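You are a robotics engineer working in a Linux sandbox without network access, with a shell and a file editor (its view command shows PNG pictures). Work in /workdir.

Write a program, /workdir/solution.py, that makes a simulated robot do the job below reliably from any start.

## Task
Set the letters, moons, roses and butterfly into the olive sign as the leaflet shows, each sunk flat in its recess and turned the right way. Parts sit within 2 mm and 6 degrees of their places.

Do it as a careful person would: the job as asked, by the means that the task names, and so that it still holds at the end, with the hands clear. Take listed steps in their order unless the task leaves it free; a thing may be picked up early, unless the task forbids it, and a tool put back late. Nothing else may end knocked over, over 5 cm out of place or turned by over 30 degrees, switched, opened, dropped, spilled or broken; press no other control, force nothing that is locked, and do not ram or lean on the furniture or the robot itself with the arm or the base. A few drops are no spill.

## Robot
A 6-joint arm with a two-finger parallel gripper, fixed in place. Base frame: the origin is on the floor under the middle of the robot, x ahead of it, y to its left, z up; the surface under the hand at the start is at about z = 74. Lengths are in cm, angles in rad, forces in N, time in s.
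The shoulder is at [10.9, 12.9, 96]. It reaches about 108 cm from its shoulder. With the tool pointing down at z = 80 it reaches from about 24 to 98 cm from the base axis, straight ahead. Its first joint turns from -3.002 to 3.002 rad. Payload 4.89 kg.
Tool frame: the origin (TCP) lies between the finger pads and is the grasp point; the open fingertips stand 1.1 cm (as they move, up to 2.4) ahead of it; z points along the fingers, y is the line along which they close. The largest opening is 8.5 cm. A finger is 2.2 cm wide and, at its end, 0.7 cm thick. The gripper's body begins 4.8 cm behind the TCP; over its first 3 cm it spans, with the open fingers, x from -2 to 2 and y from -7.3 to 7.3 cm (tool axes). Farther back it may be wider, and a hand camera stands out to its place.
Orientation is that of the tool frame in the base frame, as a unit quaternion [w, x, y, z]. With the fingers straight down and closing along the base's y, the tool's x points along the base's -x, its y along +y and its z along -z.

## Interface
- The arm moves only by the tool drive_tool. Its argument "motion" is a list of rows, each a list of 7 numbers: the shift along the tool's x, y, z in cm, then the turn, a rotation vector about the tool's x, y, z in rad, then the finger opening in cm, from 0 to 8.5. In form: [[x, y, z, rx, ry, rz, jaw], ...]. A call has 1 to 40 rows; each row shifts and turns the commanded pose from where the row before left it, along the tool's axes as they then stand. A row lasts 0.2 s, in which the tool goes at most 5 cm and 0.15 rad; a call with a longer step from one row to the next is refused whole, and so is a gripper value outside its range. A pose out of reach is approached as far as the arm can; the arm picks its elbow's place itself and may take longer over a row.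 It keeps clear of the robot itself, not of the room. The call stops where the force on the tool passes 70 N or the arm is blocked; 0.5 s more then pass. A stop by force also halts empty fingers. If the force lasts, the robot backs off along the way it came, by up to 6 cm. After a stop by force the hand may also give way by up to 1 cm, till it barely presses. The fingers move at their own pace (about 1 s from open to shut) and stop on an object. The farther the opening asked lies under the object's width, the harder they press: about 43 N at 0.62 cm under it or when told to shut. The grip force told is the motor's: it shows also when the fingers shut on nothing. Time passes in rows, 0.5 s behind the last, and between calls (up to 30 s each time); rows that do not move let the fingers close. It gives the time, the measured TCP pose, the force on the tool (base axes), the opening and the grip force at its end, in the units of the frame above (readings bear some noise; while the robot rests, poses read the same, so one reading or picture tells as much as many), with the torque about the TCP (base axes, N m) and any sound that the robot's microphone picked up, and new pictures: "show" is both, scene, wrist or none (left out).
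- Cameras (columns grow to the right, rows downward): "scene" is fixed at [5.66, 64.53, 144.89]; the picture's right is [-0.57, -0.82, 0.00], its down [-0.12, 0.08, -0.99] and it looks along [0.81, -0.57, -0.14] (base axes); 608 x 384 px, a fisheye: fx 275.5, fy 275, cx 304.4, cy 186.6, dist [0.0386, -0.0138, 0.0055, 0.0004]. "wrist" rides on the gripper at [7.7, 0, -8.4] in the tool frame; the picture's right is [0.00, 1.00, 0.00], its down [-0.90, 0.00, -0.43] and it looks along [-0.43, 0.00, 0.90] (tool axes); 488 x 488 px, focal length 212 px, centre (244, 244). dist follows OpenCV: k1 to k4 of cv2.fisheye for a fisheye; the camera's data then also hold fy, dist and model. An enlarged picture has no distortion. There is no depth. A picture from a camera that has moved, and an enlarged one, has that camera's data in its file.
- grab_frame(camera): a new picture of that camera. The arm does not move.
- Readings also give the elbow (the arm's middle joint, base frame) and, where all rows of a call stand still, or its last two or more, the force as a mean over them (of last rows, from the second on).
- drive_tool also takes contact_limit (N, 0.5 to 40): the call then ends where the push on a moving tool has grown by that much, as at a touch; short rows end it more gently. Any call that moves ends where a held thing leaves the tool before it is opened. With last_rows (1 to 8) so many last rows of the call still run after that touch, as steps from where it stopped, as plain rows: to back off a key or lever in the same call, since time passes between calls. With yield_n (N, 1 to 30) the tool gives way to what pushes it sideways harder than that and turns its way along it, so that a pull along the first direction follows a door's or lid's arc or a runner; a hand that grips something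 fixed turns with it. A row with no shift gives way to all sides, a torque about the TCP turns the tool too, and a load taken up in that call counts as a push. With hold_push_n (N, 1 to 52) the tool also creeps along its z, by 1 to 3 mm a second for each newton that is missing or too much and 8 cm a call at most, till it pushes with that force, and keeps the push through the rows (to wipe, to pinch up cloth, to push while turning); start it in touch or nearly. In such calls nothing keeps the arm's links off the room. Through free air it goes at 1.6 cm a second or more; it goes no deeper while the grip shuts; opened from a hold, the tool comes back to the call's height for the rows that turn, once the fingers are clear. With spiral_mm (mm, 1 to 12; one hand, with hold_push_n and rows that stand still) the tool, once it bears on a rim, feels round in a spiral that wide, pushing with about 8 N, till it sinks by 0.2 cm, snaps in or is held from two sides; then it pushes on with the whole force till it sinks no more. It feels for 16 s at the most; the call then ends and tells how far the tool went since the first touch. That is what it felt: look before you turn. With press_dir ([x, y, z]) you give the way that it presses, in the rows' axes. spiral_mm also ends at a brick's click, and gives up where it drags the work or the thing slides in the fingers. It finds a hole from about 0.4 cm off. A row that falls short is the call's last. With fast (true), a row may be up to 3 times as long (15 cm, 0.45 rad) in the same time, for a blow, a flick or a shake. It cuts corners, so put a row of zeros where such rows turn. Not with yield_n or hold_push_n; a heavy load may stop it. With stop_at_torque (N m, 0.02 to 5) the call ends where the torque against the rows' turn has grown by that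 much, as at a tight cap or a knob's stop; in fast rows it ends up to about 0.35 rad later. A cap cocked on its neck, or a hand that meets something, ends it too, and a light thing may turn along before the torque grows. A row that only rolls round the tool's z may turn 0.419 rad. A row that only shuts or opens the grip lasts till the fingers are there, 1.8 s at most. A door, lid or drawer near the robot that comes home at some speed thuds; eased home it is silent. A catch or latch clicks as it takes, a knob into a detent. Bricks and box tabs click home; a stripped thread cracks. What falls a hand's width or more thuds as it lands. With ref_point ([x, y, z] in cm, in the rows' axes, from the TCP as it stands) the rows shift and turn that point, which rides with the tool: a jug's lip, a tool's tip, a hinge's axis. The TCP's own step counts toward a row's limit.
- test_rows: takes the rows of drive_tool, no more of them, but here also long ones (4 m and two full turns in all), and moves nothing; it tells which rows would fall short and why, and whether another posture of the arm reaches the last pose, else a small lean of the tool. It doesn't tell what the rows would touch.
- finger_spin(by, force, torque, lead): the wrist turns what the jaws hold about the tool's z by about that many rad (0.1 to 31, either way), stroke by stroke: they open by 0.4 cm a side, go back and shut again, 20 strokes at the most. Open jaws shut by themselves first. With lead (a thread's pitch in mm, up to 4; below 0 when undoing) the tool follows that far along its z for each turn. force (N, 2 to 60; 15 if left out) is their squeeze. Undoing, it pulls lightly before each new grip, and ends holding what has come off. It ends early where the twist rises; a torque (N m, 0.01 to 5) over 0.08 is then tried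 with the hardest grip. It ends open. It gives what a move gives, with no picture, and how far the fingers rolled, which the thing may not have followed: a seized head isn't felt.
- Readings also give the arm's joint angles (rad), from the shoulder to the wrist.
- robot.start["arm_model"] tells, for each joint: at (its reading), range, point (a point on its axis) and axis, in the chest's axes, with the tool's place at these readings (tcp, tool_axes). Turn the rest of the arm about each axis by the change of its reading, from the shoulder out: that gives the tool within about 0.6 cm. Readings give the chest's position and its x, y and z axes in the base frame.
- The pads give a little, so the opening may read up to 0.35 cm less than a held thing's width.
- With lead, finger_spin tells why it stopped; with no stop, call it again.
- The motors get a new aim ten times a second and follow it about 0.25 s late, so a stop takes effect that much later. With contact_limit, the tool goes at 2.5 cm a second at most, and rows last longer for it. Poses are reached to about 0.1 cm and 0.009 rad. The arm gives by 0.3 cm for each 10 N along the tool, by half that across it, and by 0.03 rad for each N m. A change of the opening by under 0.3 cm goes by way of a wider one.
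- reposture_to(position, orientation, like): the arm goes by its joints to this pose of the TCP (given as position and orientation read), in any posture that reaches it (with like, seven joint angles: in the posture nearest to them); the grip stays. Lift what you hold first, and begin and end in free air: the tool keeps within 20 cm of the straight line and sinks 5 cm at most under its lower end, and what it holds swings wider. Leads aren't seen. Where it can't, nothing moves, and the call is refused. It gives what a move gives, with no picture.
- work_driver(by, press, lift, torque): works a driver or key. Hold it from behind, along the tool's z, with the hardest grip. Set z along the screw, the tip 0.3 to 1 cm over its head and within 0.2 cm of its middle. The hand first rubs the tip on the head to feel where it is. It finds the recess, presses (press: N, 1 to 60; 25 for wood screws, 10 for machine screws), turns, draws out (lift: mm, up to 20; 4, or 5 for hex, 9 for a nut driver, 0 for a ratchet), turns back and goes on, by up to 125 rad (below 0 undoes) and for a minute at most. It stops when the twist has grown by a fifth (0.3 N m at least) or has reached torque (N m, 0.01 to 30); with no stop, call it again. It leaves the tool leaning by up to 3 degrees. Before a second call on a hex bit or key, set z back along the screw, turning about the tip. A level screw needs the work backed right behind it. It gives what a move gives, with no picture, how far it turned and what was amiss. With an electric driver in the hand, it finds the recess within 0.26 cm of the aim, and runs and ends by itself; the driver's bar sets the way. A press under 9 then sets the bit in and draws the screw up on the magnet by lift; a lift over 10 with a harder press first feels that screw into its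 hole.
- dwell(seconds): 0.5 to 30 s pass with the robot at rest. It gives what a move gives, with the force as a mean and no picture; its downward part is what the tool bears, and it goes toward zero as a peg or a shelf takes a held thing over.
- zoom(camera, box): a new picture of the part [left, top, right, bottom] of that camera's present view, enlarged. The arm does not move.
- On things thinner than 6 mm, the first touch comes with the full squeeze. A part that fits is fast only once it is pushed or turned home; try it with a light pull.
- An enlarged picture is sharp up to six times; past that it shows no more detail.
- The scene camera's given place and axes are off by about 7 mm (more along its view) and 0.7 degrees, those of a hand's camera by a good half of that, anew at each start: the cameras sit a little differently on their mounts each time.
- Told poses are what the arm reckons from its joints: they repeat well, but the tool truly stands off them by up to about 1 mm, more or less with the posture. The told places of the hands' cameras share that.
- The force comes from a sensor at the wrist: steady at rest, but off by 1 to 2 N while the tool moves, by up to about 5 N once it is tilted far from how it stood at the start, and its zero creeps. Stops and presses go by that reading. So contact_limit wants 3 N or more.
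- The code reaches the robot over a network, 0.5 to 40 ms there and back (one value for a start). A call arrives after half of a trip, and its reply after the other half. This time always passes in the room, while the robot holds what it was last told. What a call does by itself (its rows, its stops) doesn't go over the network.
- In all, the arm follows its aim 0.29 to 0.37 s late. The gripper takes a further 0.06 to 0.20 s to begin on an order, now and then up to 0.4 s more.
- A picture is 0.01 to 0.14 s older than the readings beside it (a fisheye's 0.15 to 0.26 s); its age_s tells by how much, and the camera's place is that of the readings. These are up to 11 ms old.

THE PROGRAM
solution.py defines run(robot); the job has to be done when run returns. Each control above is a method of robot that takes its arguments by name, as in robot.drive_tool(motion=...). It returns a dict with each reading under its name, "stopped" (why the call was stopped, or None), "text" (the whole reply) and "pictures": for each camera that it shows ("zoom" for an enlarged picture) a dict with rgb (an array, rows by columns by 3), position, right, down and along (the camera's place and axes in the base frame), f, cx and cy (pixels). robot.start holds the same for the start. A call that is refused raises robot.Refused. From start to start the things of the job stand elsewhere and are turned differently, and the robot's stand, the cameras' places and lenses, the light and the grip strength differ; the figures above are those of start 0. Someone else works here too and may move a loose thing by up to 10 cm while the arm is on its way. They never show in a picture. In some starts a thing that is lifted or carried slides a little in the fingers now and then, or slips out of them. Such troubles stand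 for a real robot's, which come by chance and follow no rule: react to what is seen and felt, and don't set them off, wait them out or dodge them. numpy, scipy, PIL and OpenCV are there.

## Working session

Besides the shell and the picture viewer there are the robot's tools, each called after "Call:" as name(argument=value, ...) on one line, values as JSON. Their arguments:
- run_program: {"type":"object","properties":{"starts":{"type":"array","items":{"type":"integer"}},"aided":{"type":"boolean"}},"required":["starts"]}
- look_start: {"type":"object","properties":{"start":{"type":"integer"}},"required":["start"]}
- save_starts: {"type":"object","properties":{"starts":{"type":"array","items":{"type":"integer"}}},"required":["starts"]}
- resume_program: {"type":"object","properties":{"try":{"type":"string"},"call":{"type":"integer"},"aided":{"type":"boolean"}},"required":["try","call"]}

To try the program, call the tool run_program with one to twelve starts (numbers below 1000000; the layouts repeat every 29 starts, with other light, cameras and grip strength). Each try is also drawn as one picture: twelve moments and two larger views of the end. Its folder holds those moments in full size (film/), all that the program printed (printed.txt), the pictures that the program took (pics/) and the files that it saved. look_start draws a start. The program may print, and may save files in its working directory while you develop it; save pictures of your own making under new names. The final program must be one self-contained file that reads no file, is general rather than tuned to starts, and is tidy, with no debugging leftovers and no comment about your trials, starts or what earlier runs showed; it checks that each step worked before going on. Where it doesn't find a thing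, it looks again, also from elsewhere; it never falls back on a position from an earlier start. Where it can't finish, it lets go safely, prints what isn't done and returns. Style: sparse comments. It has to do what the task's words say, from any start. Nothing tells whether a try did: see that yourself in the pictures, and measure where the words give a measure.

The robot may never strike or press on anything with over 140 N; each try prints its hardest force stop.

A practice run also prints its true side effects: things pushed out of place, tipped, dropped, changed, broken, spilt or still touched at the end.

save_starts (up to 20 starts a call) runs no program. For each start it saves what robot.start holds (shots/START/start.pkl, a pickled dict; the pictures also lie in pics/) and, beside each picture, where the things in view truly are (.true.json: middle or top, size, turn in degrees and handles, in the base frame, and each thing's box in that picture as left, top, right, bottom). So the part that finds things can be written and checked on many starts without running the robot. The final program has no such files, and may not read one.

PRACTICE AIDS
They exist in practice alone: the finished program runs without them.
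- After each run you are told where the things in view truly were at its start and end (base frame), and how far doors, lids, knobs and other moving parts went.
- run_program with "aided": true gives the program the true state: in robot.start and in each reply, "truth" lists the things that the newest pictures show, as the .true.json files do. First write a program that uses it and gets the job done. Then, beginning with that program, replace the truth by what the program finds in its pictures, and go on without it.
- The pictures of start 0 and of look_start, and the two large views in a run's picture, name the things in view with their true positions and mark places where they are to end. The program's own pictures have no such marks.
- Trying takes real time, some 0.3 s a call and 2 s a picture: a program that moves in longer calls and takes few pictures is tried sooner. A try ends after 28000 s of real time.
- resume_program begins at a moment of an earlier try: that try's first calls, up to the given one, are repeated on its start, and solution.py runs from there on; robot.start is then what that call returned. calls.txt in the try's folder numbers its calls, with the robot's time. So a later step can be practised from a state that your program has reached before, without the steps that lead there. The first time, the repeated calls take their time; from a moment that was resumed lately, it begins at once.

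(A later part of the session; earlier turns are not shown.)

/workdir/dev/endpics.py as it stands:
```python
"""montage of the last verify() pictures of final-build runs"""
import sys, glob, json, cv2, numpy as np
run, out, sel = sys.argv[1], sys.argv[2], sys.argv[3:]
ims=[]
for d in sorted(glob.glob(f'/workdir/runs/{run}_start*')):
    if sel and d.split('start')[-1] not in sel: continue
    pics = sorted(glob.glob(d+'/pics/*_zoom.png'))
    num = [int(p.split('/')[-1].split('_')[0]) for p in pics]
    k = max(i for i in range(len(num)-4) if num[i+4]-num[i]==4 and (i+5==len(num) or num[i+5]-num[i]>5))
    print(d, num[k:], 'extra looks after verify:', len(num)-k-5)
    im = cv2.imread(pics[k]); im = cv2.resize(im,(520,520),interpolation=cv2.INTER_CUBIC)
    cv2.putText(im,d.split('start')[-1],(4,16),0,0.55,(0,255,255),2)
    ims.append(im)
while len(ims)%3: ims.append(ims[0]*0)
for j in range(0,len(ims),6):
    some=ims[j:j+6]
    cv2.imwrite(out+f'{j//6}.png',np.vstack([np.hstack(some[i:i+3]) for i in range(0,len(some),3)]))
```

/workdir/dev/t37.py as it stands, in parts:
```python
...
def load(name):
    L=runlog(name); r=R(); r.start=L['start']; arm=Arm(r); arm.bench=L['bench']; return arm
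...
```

View /tmp/e23_0.png

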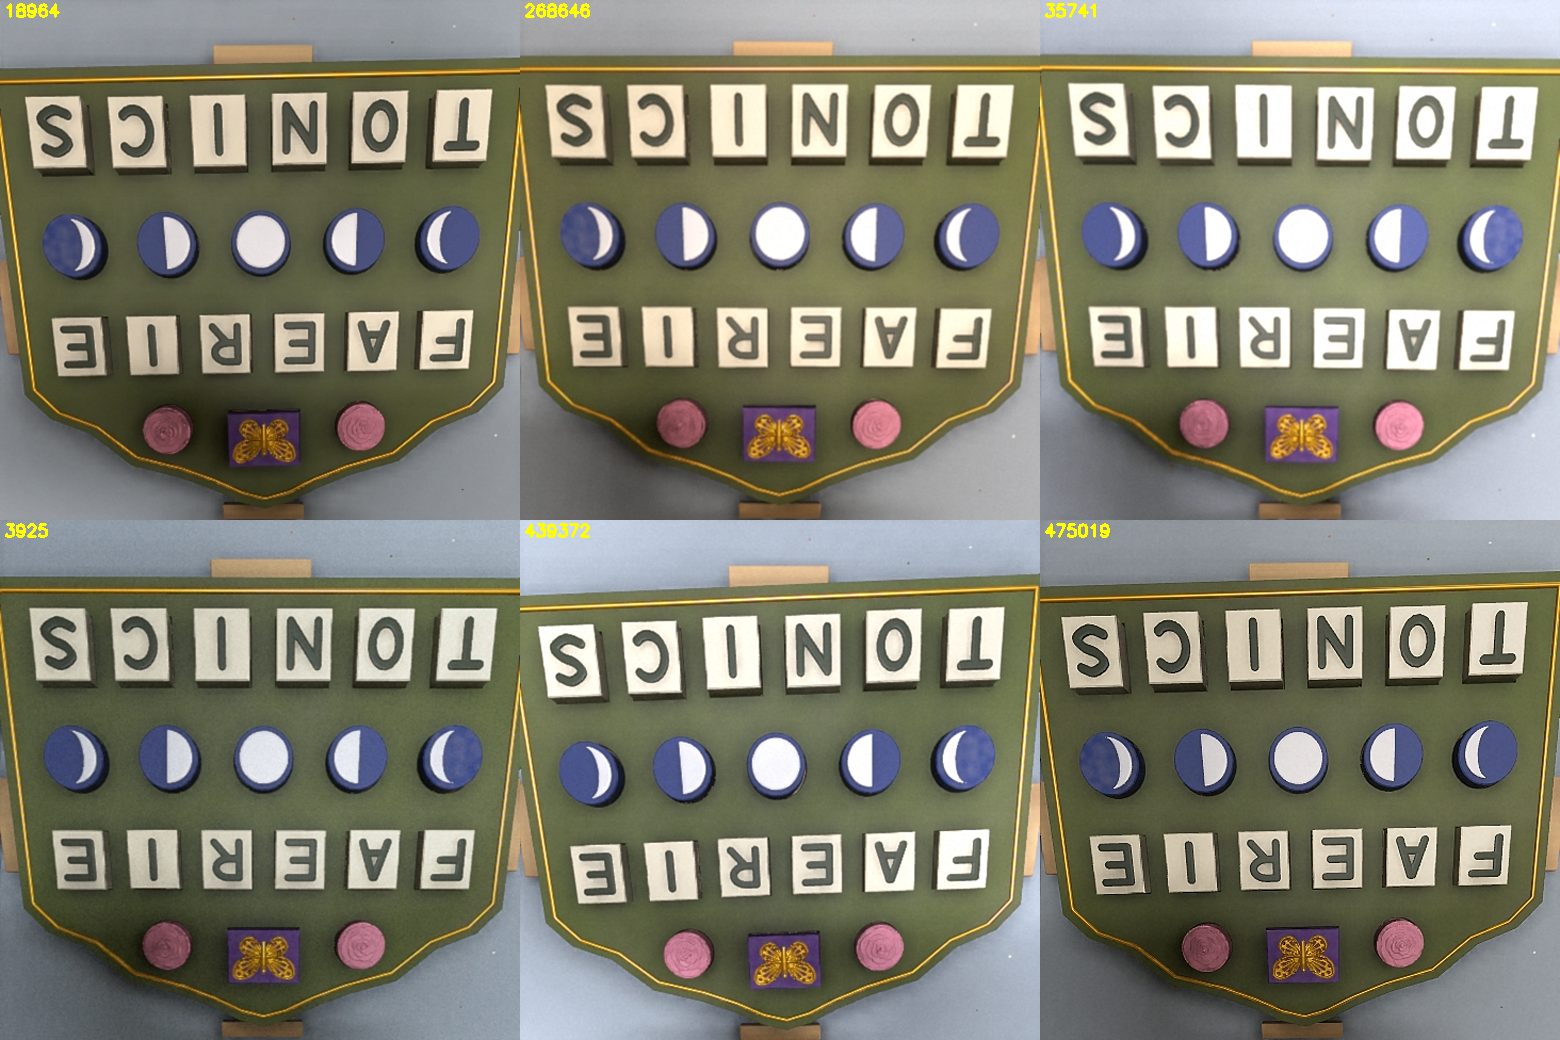

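View /tmp/e23_1.png

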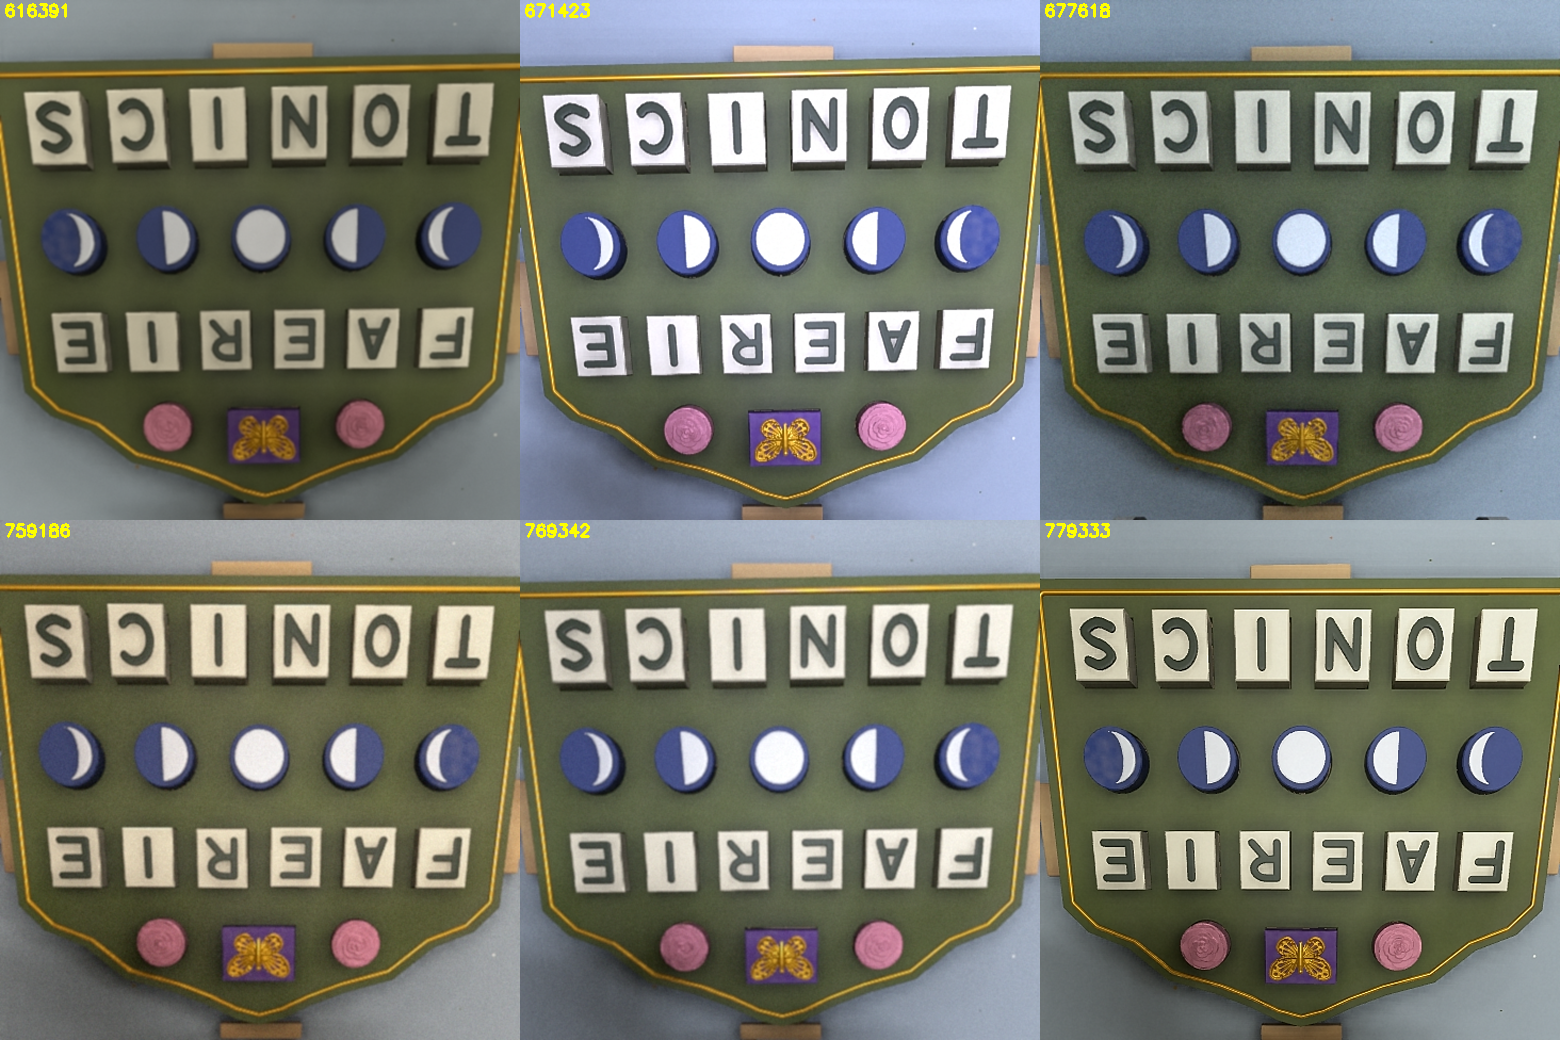

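Call:
run_program(starts=[293509,381529,810426,179147,460702])

```text
start 293509: the program ran to its end; ended at 840 s after 376 calls; force stops 0; side effects: none; picture: runs/024_start293509/film.png
truly, at the start (base frame, cm): letter f tile middle [50.1, -13.6, 74.6], turned -13.0 degrees; letter a tile middle [78.0, -17.5, 75.7], turned 108.0 degrees; letter e tile middle [62.9, 40.8, 75.7], turned 176.0 degrees; letter r tile middle [50.9, 41.3, 74.6], turned 82.0 degrees; letter i tile middle [78.1, 30.3, 75.7], turned -58.0 degrees; letter e tile middle [67.3, -3.7, 75.7], turned -161.0 degrees; letter t tile middle [66.8, -20.3, 75.3], turned -179.0 degrees; letter o tile middle [80.0, -11.5, 75.7], turned -31.0 degrees; letter n tile middle [99.8, 40.4, 74.6], turned -60.0 degrees; letter i tile middle [86.0, 37.5, 75.7], turned 16.0 degrees; letter c tile middle [91.3, 48.2, 74.6], turned -3.0 degrees; letter s tile middle [56.9, 35.4, 75.7], turned 87.0 degrees; crescent moon middle [73.7, 37.6, 75.7], turned -94.0 degrees; half moon middle [53.4, 22.6, 75.2], turned 146.0 degrees; full moon middle [71.7, -13.1, 75.7], turned 157.0 degrees; half moon middle [68.5, 32.2, 75.7], turned 123.0 degrees
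truly, at the end (base frame, cm): letter f tile middle [72.4, 23.4, 76.7], turned -88.0 degrees; letter a tile middle [72.5, 19.5, 76.7], turned -88.0 degrees; letter e tile middle [72.6, 15.6, 76.7], turned -88.0 degrees; letter r tile middle [72.7, 11.7, 76.7], turned -88.0 degrees; letter i tile middle [62.8, 11.3, 76.7], turned 92.0 degrees; letter e tile middle [73.0, 3.9, 76.7], turned -88.0 degrees; letter t tile middle [62.4, 23.0, 76.7], turned -88.0 degrees; letter o tile middle [62.5, 19.1, 76.7], turned 92.0 degrees; letter n tile middle [62.6, 15.3, 76.7], turned 92.0 degrees; letter i tile middle [72.9, 7.8, 76.7], turned 92.0 degrees; letter c tile middle [62.8, 7.4, 76.7], turned -88.0 degrees; letter s tile middle [63.0, 3.6, 76.7], turned -88.0 degrees; crescent moon middle [67.4, 23.1, 76.7], turned -86.0 degrees; half moon middle [67.8, 8.6, 76.7], turned 92.0 degrees; full moon middle [67.7, 13.4, 76.7], turned 34.0 degrees; half moon middle [67.5, 18.2, 76.7], turned -87.0 degrees
All parts are set in.

start 381529: the program ran to its end; ended at 773 s after 350 calls; force stops 0; side effects: none; picture: runs/024_start381529/film.png
truly, at the start (base frame, cm): letter f tile middle [70.1, 40.9, 75.7], turned -99.0 degrees; letter a tile middle [63.8, 50.5, 75.7], turned -17.0 degrees; letter e tile middle [23.9, 70.3, 75.7], turned -68.0 degrees; letter r tile middle [27.4, 84.9, 75.7], turned -104.0 degrees; letter i tile middle [8.8, 65.7, 75.3], turned -137.0 degrees; letter e tile middle [63.8, 57.8, 75.7], turned 134.0 degrees; letter t tile middle [54.5, 42.6, 75.7], turned 98.0 degrees; letter o tile middle [54.3, 23.9, 75.7], turned 157.0 degrees; letter n tile middle [19.4, 51.6, 74.6], turned -94.0 degrees; letter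 i tile middle [31.5, 46.7, 75.7], turned -119.0 degrees; letter c tile middle [38.8, 82.6, 75.7], turned -136.0 degrees; letter s tile middle [29.4, 77.6, 75.7], turned 167.0 degrees; crescent moon middle [22.9, 80.3, 75.7], turned -38.0 degrees; half moon middle [15.9, 59.1, 75.2], turned 142.0 degrees; full moon middle [61.2, 41.4, 75.7], turned 103.0 degrees; half moon middle [28.3, 66.0, 75.7], turned -46.0 degrees
truly, at the end (base frame, cm): letter f tile middle [38.4, 64.2, 76.7], turned -45.0 degrees; letter a tile middle [41.2, 61.5, 76.7], turned -44.0 degrees; letter e tile middle [52.4, 50.5, 76.7], turned -44.0 degrees; letter r tile middle [46.8, 56.0, 76.7], turned -44.0 degrees; letter i tile middle [39.8, 48.8, 76.7], turned 136.0 degrees; letter e tile middle [44.0, 58.7, 76.7], turned -44.0 degrees; letter t tile middle [31.4, 57.0, 76.7], turned -44.0 degrees; letter o tile middle [34.2, 54.3, 76.7], turned 136.0 degrees; letter n tile middle [37.0, 51.6, 76.7], turned 136.0 degrees; letter i tile middle [49.6, 53.3, 76.7], turned -44.0 degrees; letter c tile middle [42.6, 46.1, 76.7], turned -44.0 degrees; letter s tile middle [45.4, 43.3, 76.7], turned -44.0 degrees; crescent moon middle [48.8, 47.0, 76.7], turned 136.0 degrees; half moon middle [45.3, 50.4, 76.7], turned 135.0 degrees; full moon middle [41.9, 53.7, 76.7], turned 25.0 degrees; half moon middle [38.5, 57.1, 76.7], turned -43.0 degrees
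All parts are set in.

start 810426: the program ran to its end; ended at 721 s after 341 calls; force stops 0; side effects: none; picture: runs/024_start810426/film.png
truly, at the start (base frame, cm): letter f tile middle [82.9, -45.2, 75.7], turned 101.0 degrees; letter a tile middle [61.7, -44.3, 75.7], turned -73.0 degrees; letter e tile middle [54.8, 0.4, 75.7], turned 103.0 degrees; letter r tile middle [85.9, 0.7, 75.7], turned 8.0 degrees; letter i tile middle [43.2, -16.5, 74.6], turned 20.0 degrees; letter e tile middle [76.1, -40.7, 75.7], turned 22.0 degrees; letter t tile middle [85.5, -28.2, 75.7], turned 26.0 degrees; letter o tile middle [67.0, -48.1, 75.7], turned -162.0 degrees; letter n tile middle [91.2, 19.6, 74.6], turned -57.0 degrees; letter i tile middle [91.5, 7.2, 74.6], turned -173.0 degrees; letter c tile middle [85.1, -7.9, 75.7], turned 170.0 degrees; letter s tile middle [81.6, 10.9, 75.7], turned -157.0 degrees; crescent moon middle [72.5, -0.2, 75.7], turned -125.0 degrees; half moon middle [56.3, -11.6, 75.7], turned -170.0 degrees; full moon middle [73.7, -48.7, 75.7], turned -83.0 degrees; half moon middle [64.8, -3.4, 75.7], turned 126.0 degrees
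truly, at the end (base frame, cm): letter f tile middle [72.7, -11.9, 76.7], turned -90.0 degrees; letter a tile middle [72.7, -15.8, 76.7], turned -90.0 degrees; letter e tile middle [72.5, -31.4, 76.7], turned -90.0 degrees; letter r tile middle [72.6, -23.6, 76.7], turned -90.0 degrees; letter i tile middle [72.6, -27.4, 76.7], turned -91.0 degrees; letter e tile middle [72.7, -19.7, 76.7], turned -90.0 degrees; letter t tile middle [62.7, -11.7, 76.7], turned -90.0 degrees; letter o tile middle [62.7, -15.6, 76.7], turned 89.0 degrees; letter n tile middle [62.7, -19.5, 76.7], turned -90.0 degrees; letter i tile middle [62.6, -23.5, 76.7], turned -91.0 degrees; letter c tile middle [62.6, -27.3, 76.7], turned -90.0 degrees; letter s tile middle [62.6, -31.2, 76.7], turned -90.0 degrees; crescent moon middle [67.7, -12.0, 76.7], turned -93.0 degrees; half moon middle [67.6, -26.4, 76.7], turned 90.0 degrees; full moon middle [67.6, -21.6, 76.7], turned -99.0 degrees; half moon middle [67.7, -16.8, 76.7], turned -90.0 degrees
Trying again (rose): the part is gone.
All parts are set in.

start 179147: the program ran to its end; ended at 998 s after 478 calls; force stops 0; side effects: none; picture: runs/024_start179147/film.png
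truly, at the start (base frame, cm): letter f tile middle [37.6, 22.8, 74.6], turned 78.0 degrees; letter a tile middle [51.9, 34.5, 75.7], turned -85.0 degrees; letter e tile middle [32.9, 91.1, 75.2], turned -120.0 degrees; letter r tile middle [20.2, 84.2, 75.7], turned -36.0 degrees; letter i tile middle [23.6, 55.2, 75.7], turned -153.0 degrees; letter e tile middle [42.4, 32.3, 75.3], turned -62.0 degrees; letter t tile middle [65.1, 43.3, 75.7], turned 106.0 degrees; letter o tile middle [55.2, 48.4, 75.7], turned 32.0 degrees; letter n tile middle [10.6, 53.5, 74.6], turned -138.0 degrees; letter i tile middle [23.7, 87.3, 75.7], turned 40.0 degrees; letter c tile middle [16.7, 65.9, 75.7], turned 103.0 degrees; letter s tile middle [27.1, 95.5, 74.6], turned 30.0 degrees; crescent moon middle [29.4, 81.2, 75.7], turned 104.0 degrees; half moon middle [12.1, 58.6, 74.6], turned 42.0 degrees; full moon middle [61.9, 38.6, 75.7], turned 68.0 degrees; half moon middle [25.0, 70.4, 75.7], turned 11.0 degrees
truly, at the end (base frame, cm): letter f tile middle [34.8, 67.7, 76.7], turned -43.0 degrees; letter a tile middle [37.6, 65.1, 76.7], turned -43.0 degrees; letter e tile middle [40.4, 62.4, 76.7], turned -43.0 degrees; letter r tile middle [43.3, 59.8, 76.7], turned -43.0 degrees; letter i tile middle [36.5, 52.4, 76.7], turned -43.0 degrees; letter e tile middle [49.0, 54.4, 76.7], turned -43.0 degrees; letter t tile middle [28.0, 60.4, 76.7], turned -43.0 degrees; letter o tile middle [30.7, 57.8, 76.7], turned -43.0 degrees; letter n tile middle [33.7, 55.1, 76.7], turned 137.0 degrees; letter i tile middle [46.2, 57.1, 76.7], turned -43.0 degrees; letter c tile middle [39.4, 49.7, 76.7], turned -43.0 degrees; letter s tile middle [42.2, 47.2, 76.7], turned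 -43.0 degrees; crescent moon middle [31.5, 64.0, 76.7], turned -44.0 degrees; half moon middle [42.0, 54.2, 76.7], turned 138.0 degrees; full moon middle [38.5, 57.5, 76.7], turned -157.0 degrees; half moon middle [35.0, 60.7, 76.7], turned -42.0 degrees
Trying again (rose): the part lies otherwise than thought.
Trying again (E): the part lies otherwise than thought.
Trying again (R): the fingers shut to 2.3 cm.
All parts are set in.

start 460702: the program ran to its end; ended at 743 s after 350 calls; force stops 0; side effects: none; picture: runs/024_start460702/film.png
truly, at the start (base frame, cm): letter f tile middle [32.3, -98.1, 75.4], turned -137.0 degrees; letter a tile middle [11.6, -64.2, 74.6], turned -112.0 degrees; letter e tile middle [25.0, -47.9, 74.6], turned 141.0 degrees; letter r tile middle [42.8, -42.5, 75.7], turned 62.0 degrees; letter i tile middle [78.8, -55.6, 74.6], turned -85.0 degrees; letter e tile middle [39.3, -87.3, 75.7], turned -164.0 degrees; letter t tile middle [50.3, -77.6, 75.7], turned -126.0 degrees; letter o tile middle [23.3, -54.6, 74.6], turned -30.0 degrees; letter n tile middle [64.2, -58.8, 75.7], turned 135.0 degrees; letter i tile middle [46.6, -81.5, 75.7], turned -55.0 degrees; letter c tile middle [82.2, -61.0, 74.6], turned 1.0 degrees; letter s tile middle [50.8, -39.4, 75.7], turned -61.0 degrees; crescent moon middle [65.0, -43.4, 75.7], turned -37.0 degrees; half moon middle [33.5, -43.7, 74.6], turned -102.0 degrees; full moon middle [34.3, -83.8, 75.7], turned 58.0 degrees; half moon middle [55.9, -45.5, 75.7], turned -140.0 degrees
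truly, at the end (base frame, cm): letter f tile middle [50.0, -59.7, 76.7], turned -134.0 degrees; letter a tile middle [47.3, -62.5, 76.7], turned -134.0 degrees; letter e tile middle [36.4, -73.6, 76.7], turned -134.0 degrees; letter r tile middle [41.8, -68.0, 76.7], turned -134.0 degrees; letter i tile middle [34.7, -61.0, 76.7], turned -134.0 degrees; letter e tile middle [44.6, -65.2, 76.7], turned -134.0 degrees; letter t tile middle [42.8, -52.6, 76.7], turned -134.0 degrees; letter o tile middle [40.1, -55.4, 76.7], turned -134.0 degrees; letter n tile middle [37.4, -58.2, 76.7], turned -134.0 degrees; letter i tile middle [39.1, -70.8, 76.7], turned 46.0 degrees; letter c tile middle [32.0, -63.8, 76.7], turned -134.0 degrees; letter s tile middle [29.2, -66.6, 76.7], turned -134.0 degrees; crescent moon middle [46.3, -56.3, 76.7], turned -133.0 degrees; half moon middle [36.2, -66.6, 76.7], turned 47.0 degrees; full moon middle [39.6, -63.1, 76.7], turned 65.0 degrees; half moon middle [43.0, -59.7, 76.7], turned -134.0 degrees
Trying again (butterfly): the part is gone.
All parts are set in.
```

```bash
cd /workdir; cat > dev/moonturn.py <<'E'
"""independent measure of the moons' turns and the roses'/butterfly's places in the last whole-sign picture"""
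import sys, glob, json, cv2, numpy as np
for d in sorted(sum((glob.glob(f'/workdir/runs/{r}_start*') for r in sys.argv[1:]), [])):
    pics = sorted(glob.glob(d+'/pics/*_zoom.png'))
    num = [int(p.split('/')[-1].split('_')[0]) for p in pics]
    k = max(i for i in range(len(num)-4) if num[i+4]-num[i]==4 and (i+5==len(num) or num[i+5]-num[i]>5))
    im = cv2.imread(pics[k]); c = json.load(open(pics[k][:-3]+'json'))
    R = np.array([c['right'], c['down'], c['along']]); p = np.array(c['position'])
    ray = R.T @ [(244-c['cx'])/c['f'], (244-c['cy'])/c['f'], 1]; mid = p + ray*(77.4-p[2])/ray[2]
    s = np.arange(-18, 18, 0.03); X, Y = np.meshgrid(mid[0]+s, mid[1]+s)
    q = (np.dstack([X, Y, 0*X+77.4]) - p) @ R.T
    top = cv2.remap(im, np.float32(q[...,0]/q[...,2]*c['f']+c['cx']-.5), np.float32(q[...,1]/q[...,2]*c['f']+c['cy']-.5), cv2.INTER_CUBIC)
    L = np.log(cv2.GaussianBlur(np.float32(top), (0,0), 2)+8)
    navy = cv2.morphologyEx(np.uint8(L[...,0]-L[...,1] > 0.33) & np.uint8(L[...,2]-L[...,1] < 0.05), cv2.MORPH_CLOSE, np.ones((9,9)))
    moons = []
    for cnt in cv2.findContours(navy, cv2.RETR_EXTERNAL, cv2.CHAIN_APPROX_NONE)[0]:
        hull = cv2.convexHull(cnt); area = cv2.contourArea(hull)*0.03**2
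        if 5.3 < area < 11:
            m = np.zeros_like(navy); cv2.fillConvexPoly(m, hull, 1)
            lum = L[...,2]; hi = np.percentile(lum[m>0], 95); lo = np.percentile(lum[m>0], 15)
            w = np.uint8((lum > np.log((np.exp(hi)+np.exp(lo))/2)) & (m>0))
            n, lab, st, _ = cv2.connectedComponentsWithStats(w); w = np.uint8(lab == 1+st[1:,4].argmax())
            M = cv2.moments(w, True); H = cv2.moments(hull)
            moons.append((H['m10']/H['m00'], H['m01']/H['m00'], 0.5*np.arctan2(2*M['mu11'], M['mu20']-M['mu02']), M['m00']*0.03**2))
    moons = np.array(moons)
    if len(moons) < 4: print(d, 'moons found', len(moons)); continue
    u = np.linalg.svd(moons[:,:2]-moons[:,:2].mean(0))[2][0]
    moons = moons[np.argsort(moons[:,:2] @ u)]
    turn = (np.degrees(moons[:,2]-np.arctan2(u[1],u[0])) % 180) - 90
    print(d.split('/')[-1], ' '.join(f'{"crescent" if a<1.8 else "half"} {t:+.1f}' for t, a in zip(turn, moons[:,3]) if a < 3.5))
E
python dev/moonturn.py 022 023 024
```

```text
022_start108907 crescent +0.6 half +2.3 half +2.5 crescent -0.8
022_start164975 crescent +0.2 half +2.0 half +0.7 crescent -1.2
022_start200004 crescent -0.0 half -1.2 half +1.3 crescent -1.0
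022_start238273 crescent -1.0 half -0.1 half +0.5 crescent +0.1
/workdir/runs/022_start298616 moons found 3
/workdir/runs/022_start316363 moons found 2
022_start327102 crescent -0.4 half -1.1 half +2.5 crescent -0.1
022_start58606 crescent +0.5 half +0.8 half -0.0 crescent +2.2
022_start591809 crescent -0.5 half -0.7 half +0.2 crescent -0.3
022_start757352 crescent +0.6 half +0.9 half +1.4 crescent -0.1
022_start765636 crescent +0.6 half +1.1 half +1.7 crescent +0.2
/workdir/runs/022_start786353 moons found 3
/workdir/runs/023_start18964 moons found 3
/workdir/runs/023_start268646 moons found 1
023_start35741 crescent +0.4 half +1.1 half +0.7 crescent +1.3
023_start3925 crescent +1.1 half -0.1 half -3.1 crescent -1.2
023_start439372 crescent -0.5 half +0.2 half +0.2 crescent +0.5
023_start475019 crescent +0.8 half -0.1 half +0.7 crescent +0.3
/workdir/runs/023_start616391 moons found 2
023_start671423 crescent -0.5 half -0.1 half -0.3 crescent +0.4
023_start677618 crescent -0.3 half -0.7 half +2.3 crescent -0.1
/workdir/runs/023_start759186 moons found 1
023_start769342 crescent +1.1 half +0.3 half +1.8 crescent +1.5
023_start779333 crescent -0.9 half -0.5 half +1.5 crescent +1.4
024_start179147 crescent -1.4 half +0.9 half +1.0 crescent -1.1
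024_start293509 crescent +0.9 half +0.4 half +1.4 crescent +2.9
/workdir/runs/024_start381529 moons found 3
/workdir/runs/024_start460702 moons found 2
024_start810426 crescent -1.5 half +0.3 half +1.1 crescent +1.1
```

```bash
cd /workdir; python - <<'E'
p='dev/moonturn.py'; s=open(p).read()
old=[l for l in s.split('\n') if l.strip().startswith('navy =')][0]
new='''    blue = L[...,0]-L[...,1]; near = (np.hypot(X-mid[0], Y-mid[1]) < 10); blue -= np.median(blue[near])
    navy = cv2.morphologyEx(np.uint8(blue > 0.72*np.percentile(blue[near], 97.5)) & np.uint8(L[...,2]-L[...,1] < 0.15), cv2.MORPH_CLOSE, np.ones((15,15)))'''
open(p,'w').write(s.replace(old,new))
E
python dev/moonturn.py 022 023 024; python dev/endpics.py 024 /tmp/e24_ >/dev/null; md5sum solution.py runs/024_start460702/solution.py runs/023_start3925/solution.py; grep -nE "open\(|truth|import (os|pickle|json)|note\(|log\(.*view" solution.py | head
```

```text
022_start108907 crescent +0.6 half +2.5 half +2.2 crescent -1.0
022_start164975 crescent -1.2 half +0.7 half +2.0 crescent +0.4
022_start200004 crescent -0.0 half -1.8 half +1.7 crescent -1.1
022_start238273 crescent -1.1 half +0.1 half +0.5 crescent +0.1
022_start298616 crescent +1.9 half +1.7 half +0.8 crescent +1.2
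022_start316363 crescent +0.6 half +0.7 half +1.1 crescent +0.8
022_start327102 crescent -0.4 half +0.3 half +2.4 crescent -0.1
022_start58606 crescent +0.5 half +0.7 half -0.1 crescent +2.1
022_start591809 crescent -0.5 half -0.6 half +0.1 crescent -0.3
022_start757352 crescent +0.6 half +0.8 half +1.4 crescent -0.1
022_start765636 crescent +0.6 half +1.0 half +1.6 crescent +0.2
022_start786353 crescent +1.2 half +1.7 half -0.2 crescent +0.5
023_start18964 crescent -0.1 half -0.3 half +1.2 crescent -1.1
023_start268646 crescent +0.6 half +0.8 half -0.4 crescent +1.9
023_start35741 crescent +0.3 half +1.2 half +0.5 crescent +1.2
023_start3925 crescent +1.1 half -0.1 half -3.1 crescent -1.2
023_start439372 crescent -0.4 half +0.2 half +0.2 crescent +0.5
023_start475019 crescent +0.7 half -0.2 half +0.7 crescent +0.5
023_start616391 crescent -0.7 half +0.1 half +1.2 crescent -0.5
023_start671423 crescent -0.5 half -0.1 half -0.2 crescent +0.4
023_start677618 crescent -0.3 half -0.7 half +2.3 crescent -0.1
023_start759186 crescent +0.1 half +1.4 half +0.4 crescent +0.1
023_start769342 crescent +1.1 half +0.3 half +1.8 crescent +1.4
023_start779333 crescent -1.0 half -0.2 half +1.4 crescent +1.5
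024_start179147 crescent -1.4 half +0.9 half +0.9 crescent -1.2
024_start293509 crescent +0.9 half +0.4 half +1.4 crescent +2.9
024_start381529 crescent +1.5 half +1.7 half +0.0 crescent +0.7
024_start460702 crescent +1.1 half +0.8 half +1.0 crescent -2.8
024_start810426 crescent -1.5 half +0.3 half +1.1 crescent +1.0
3e5f3237cfbba757c18204d0416813fb  solution.py
3e5f3237cfbba757c18204d0416813fb  runs/024_start460702/solution.py
3e5f3237cfbba757c18204d0416813fb  runs/023_start3925/solution.py
```

View /tmp/e24_0.png

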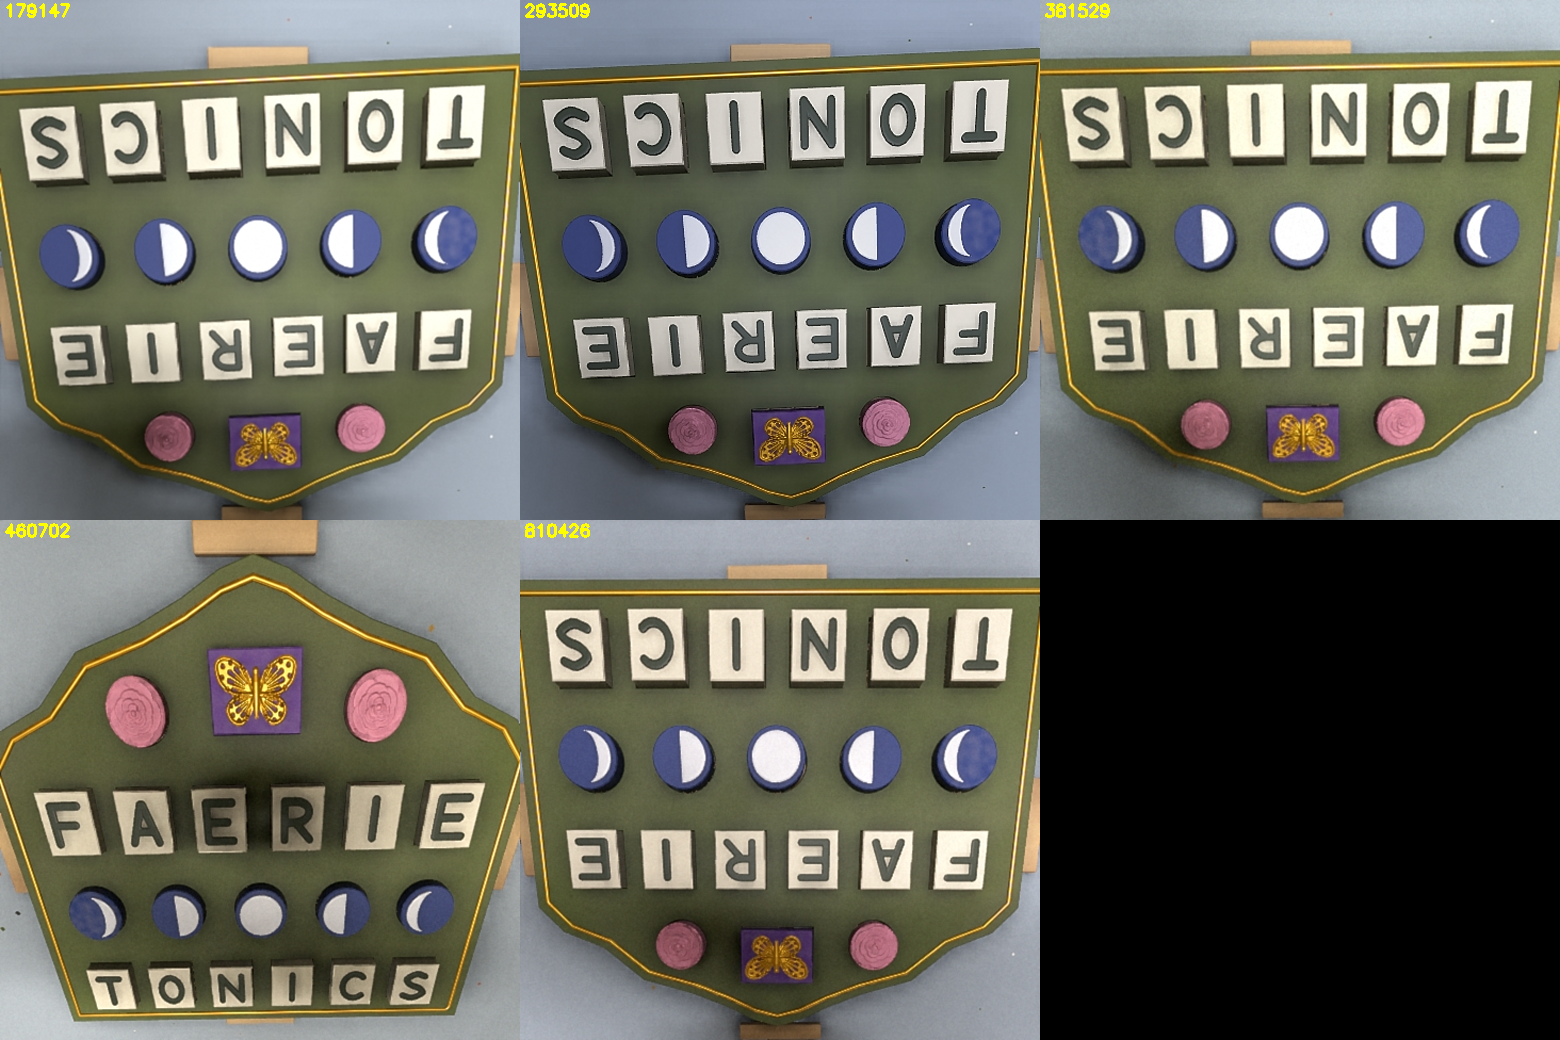

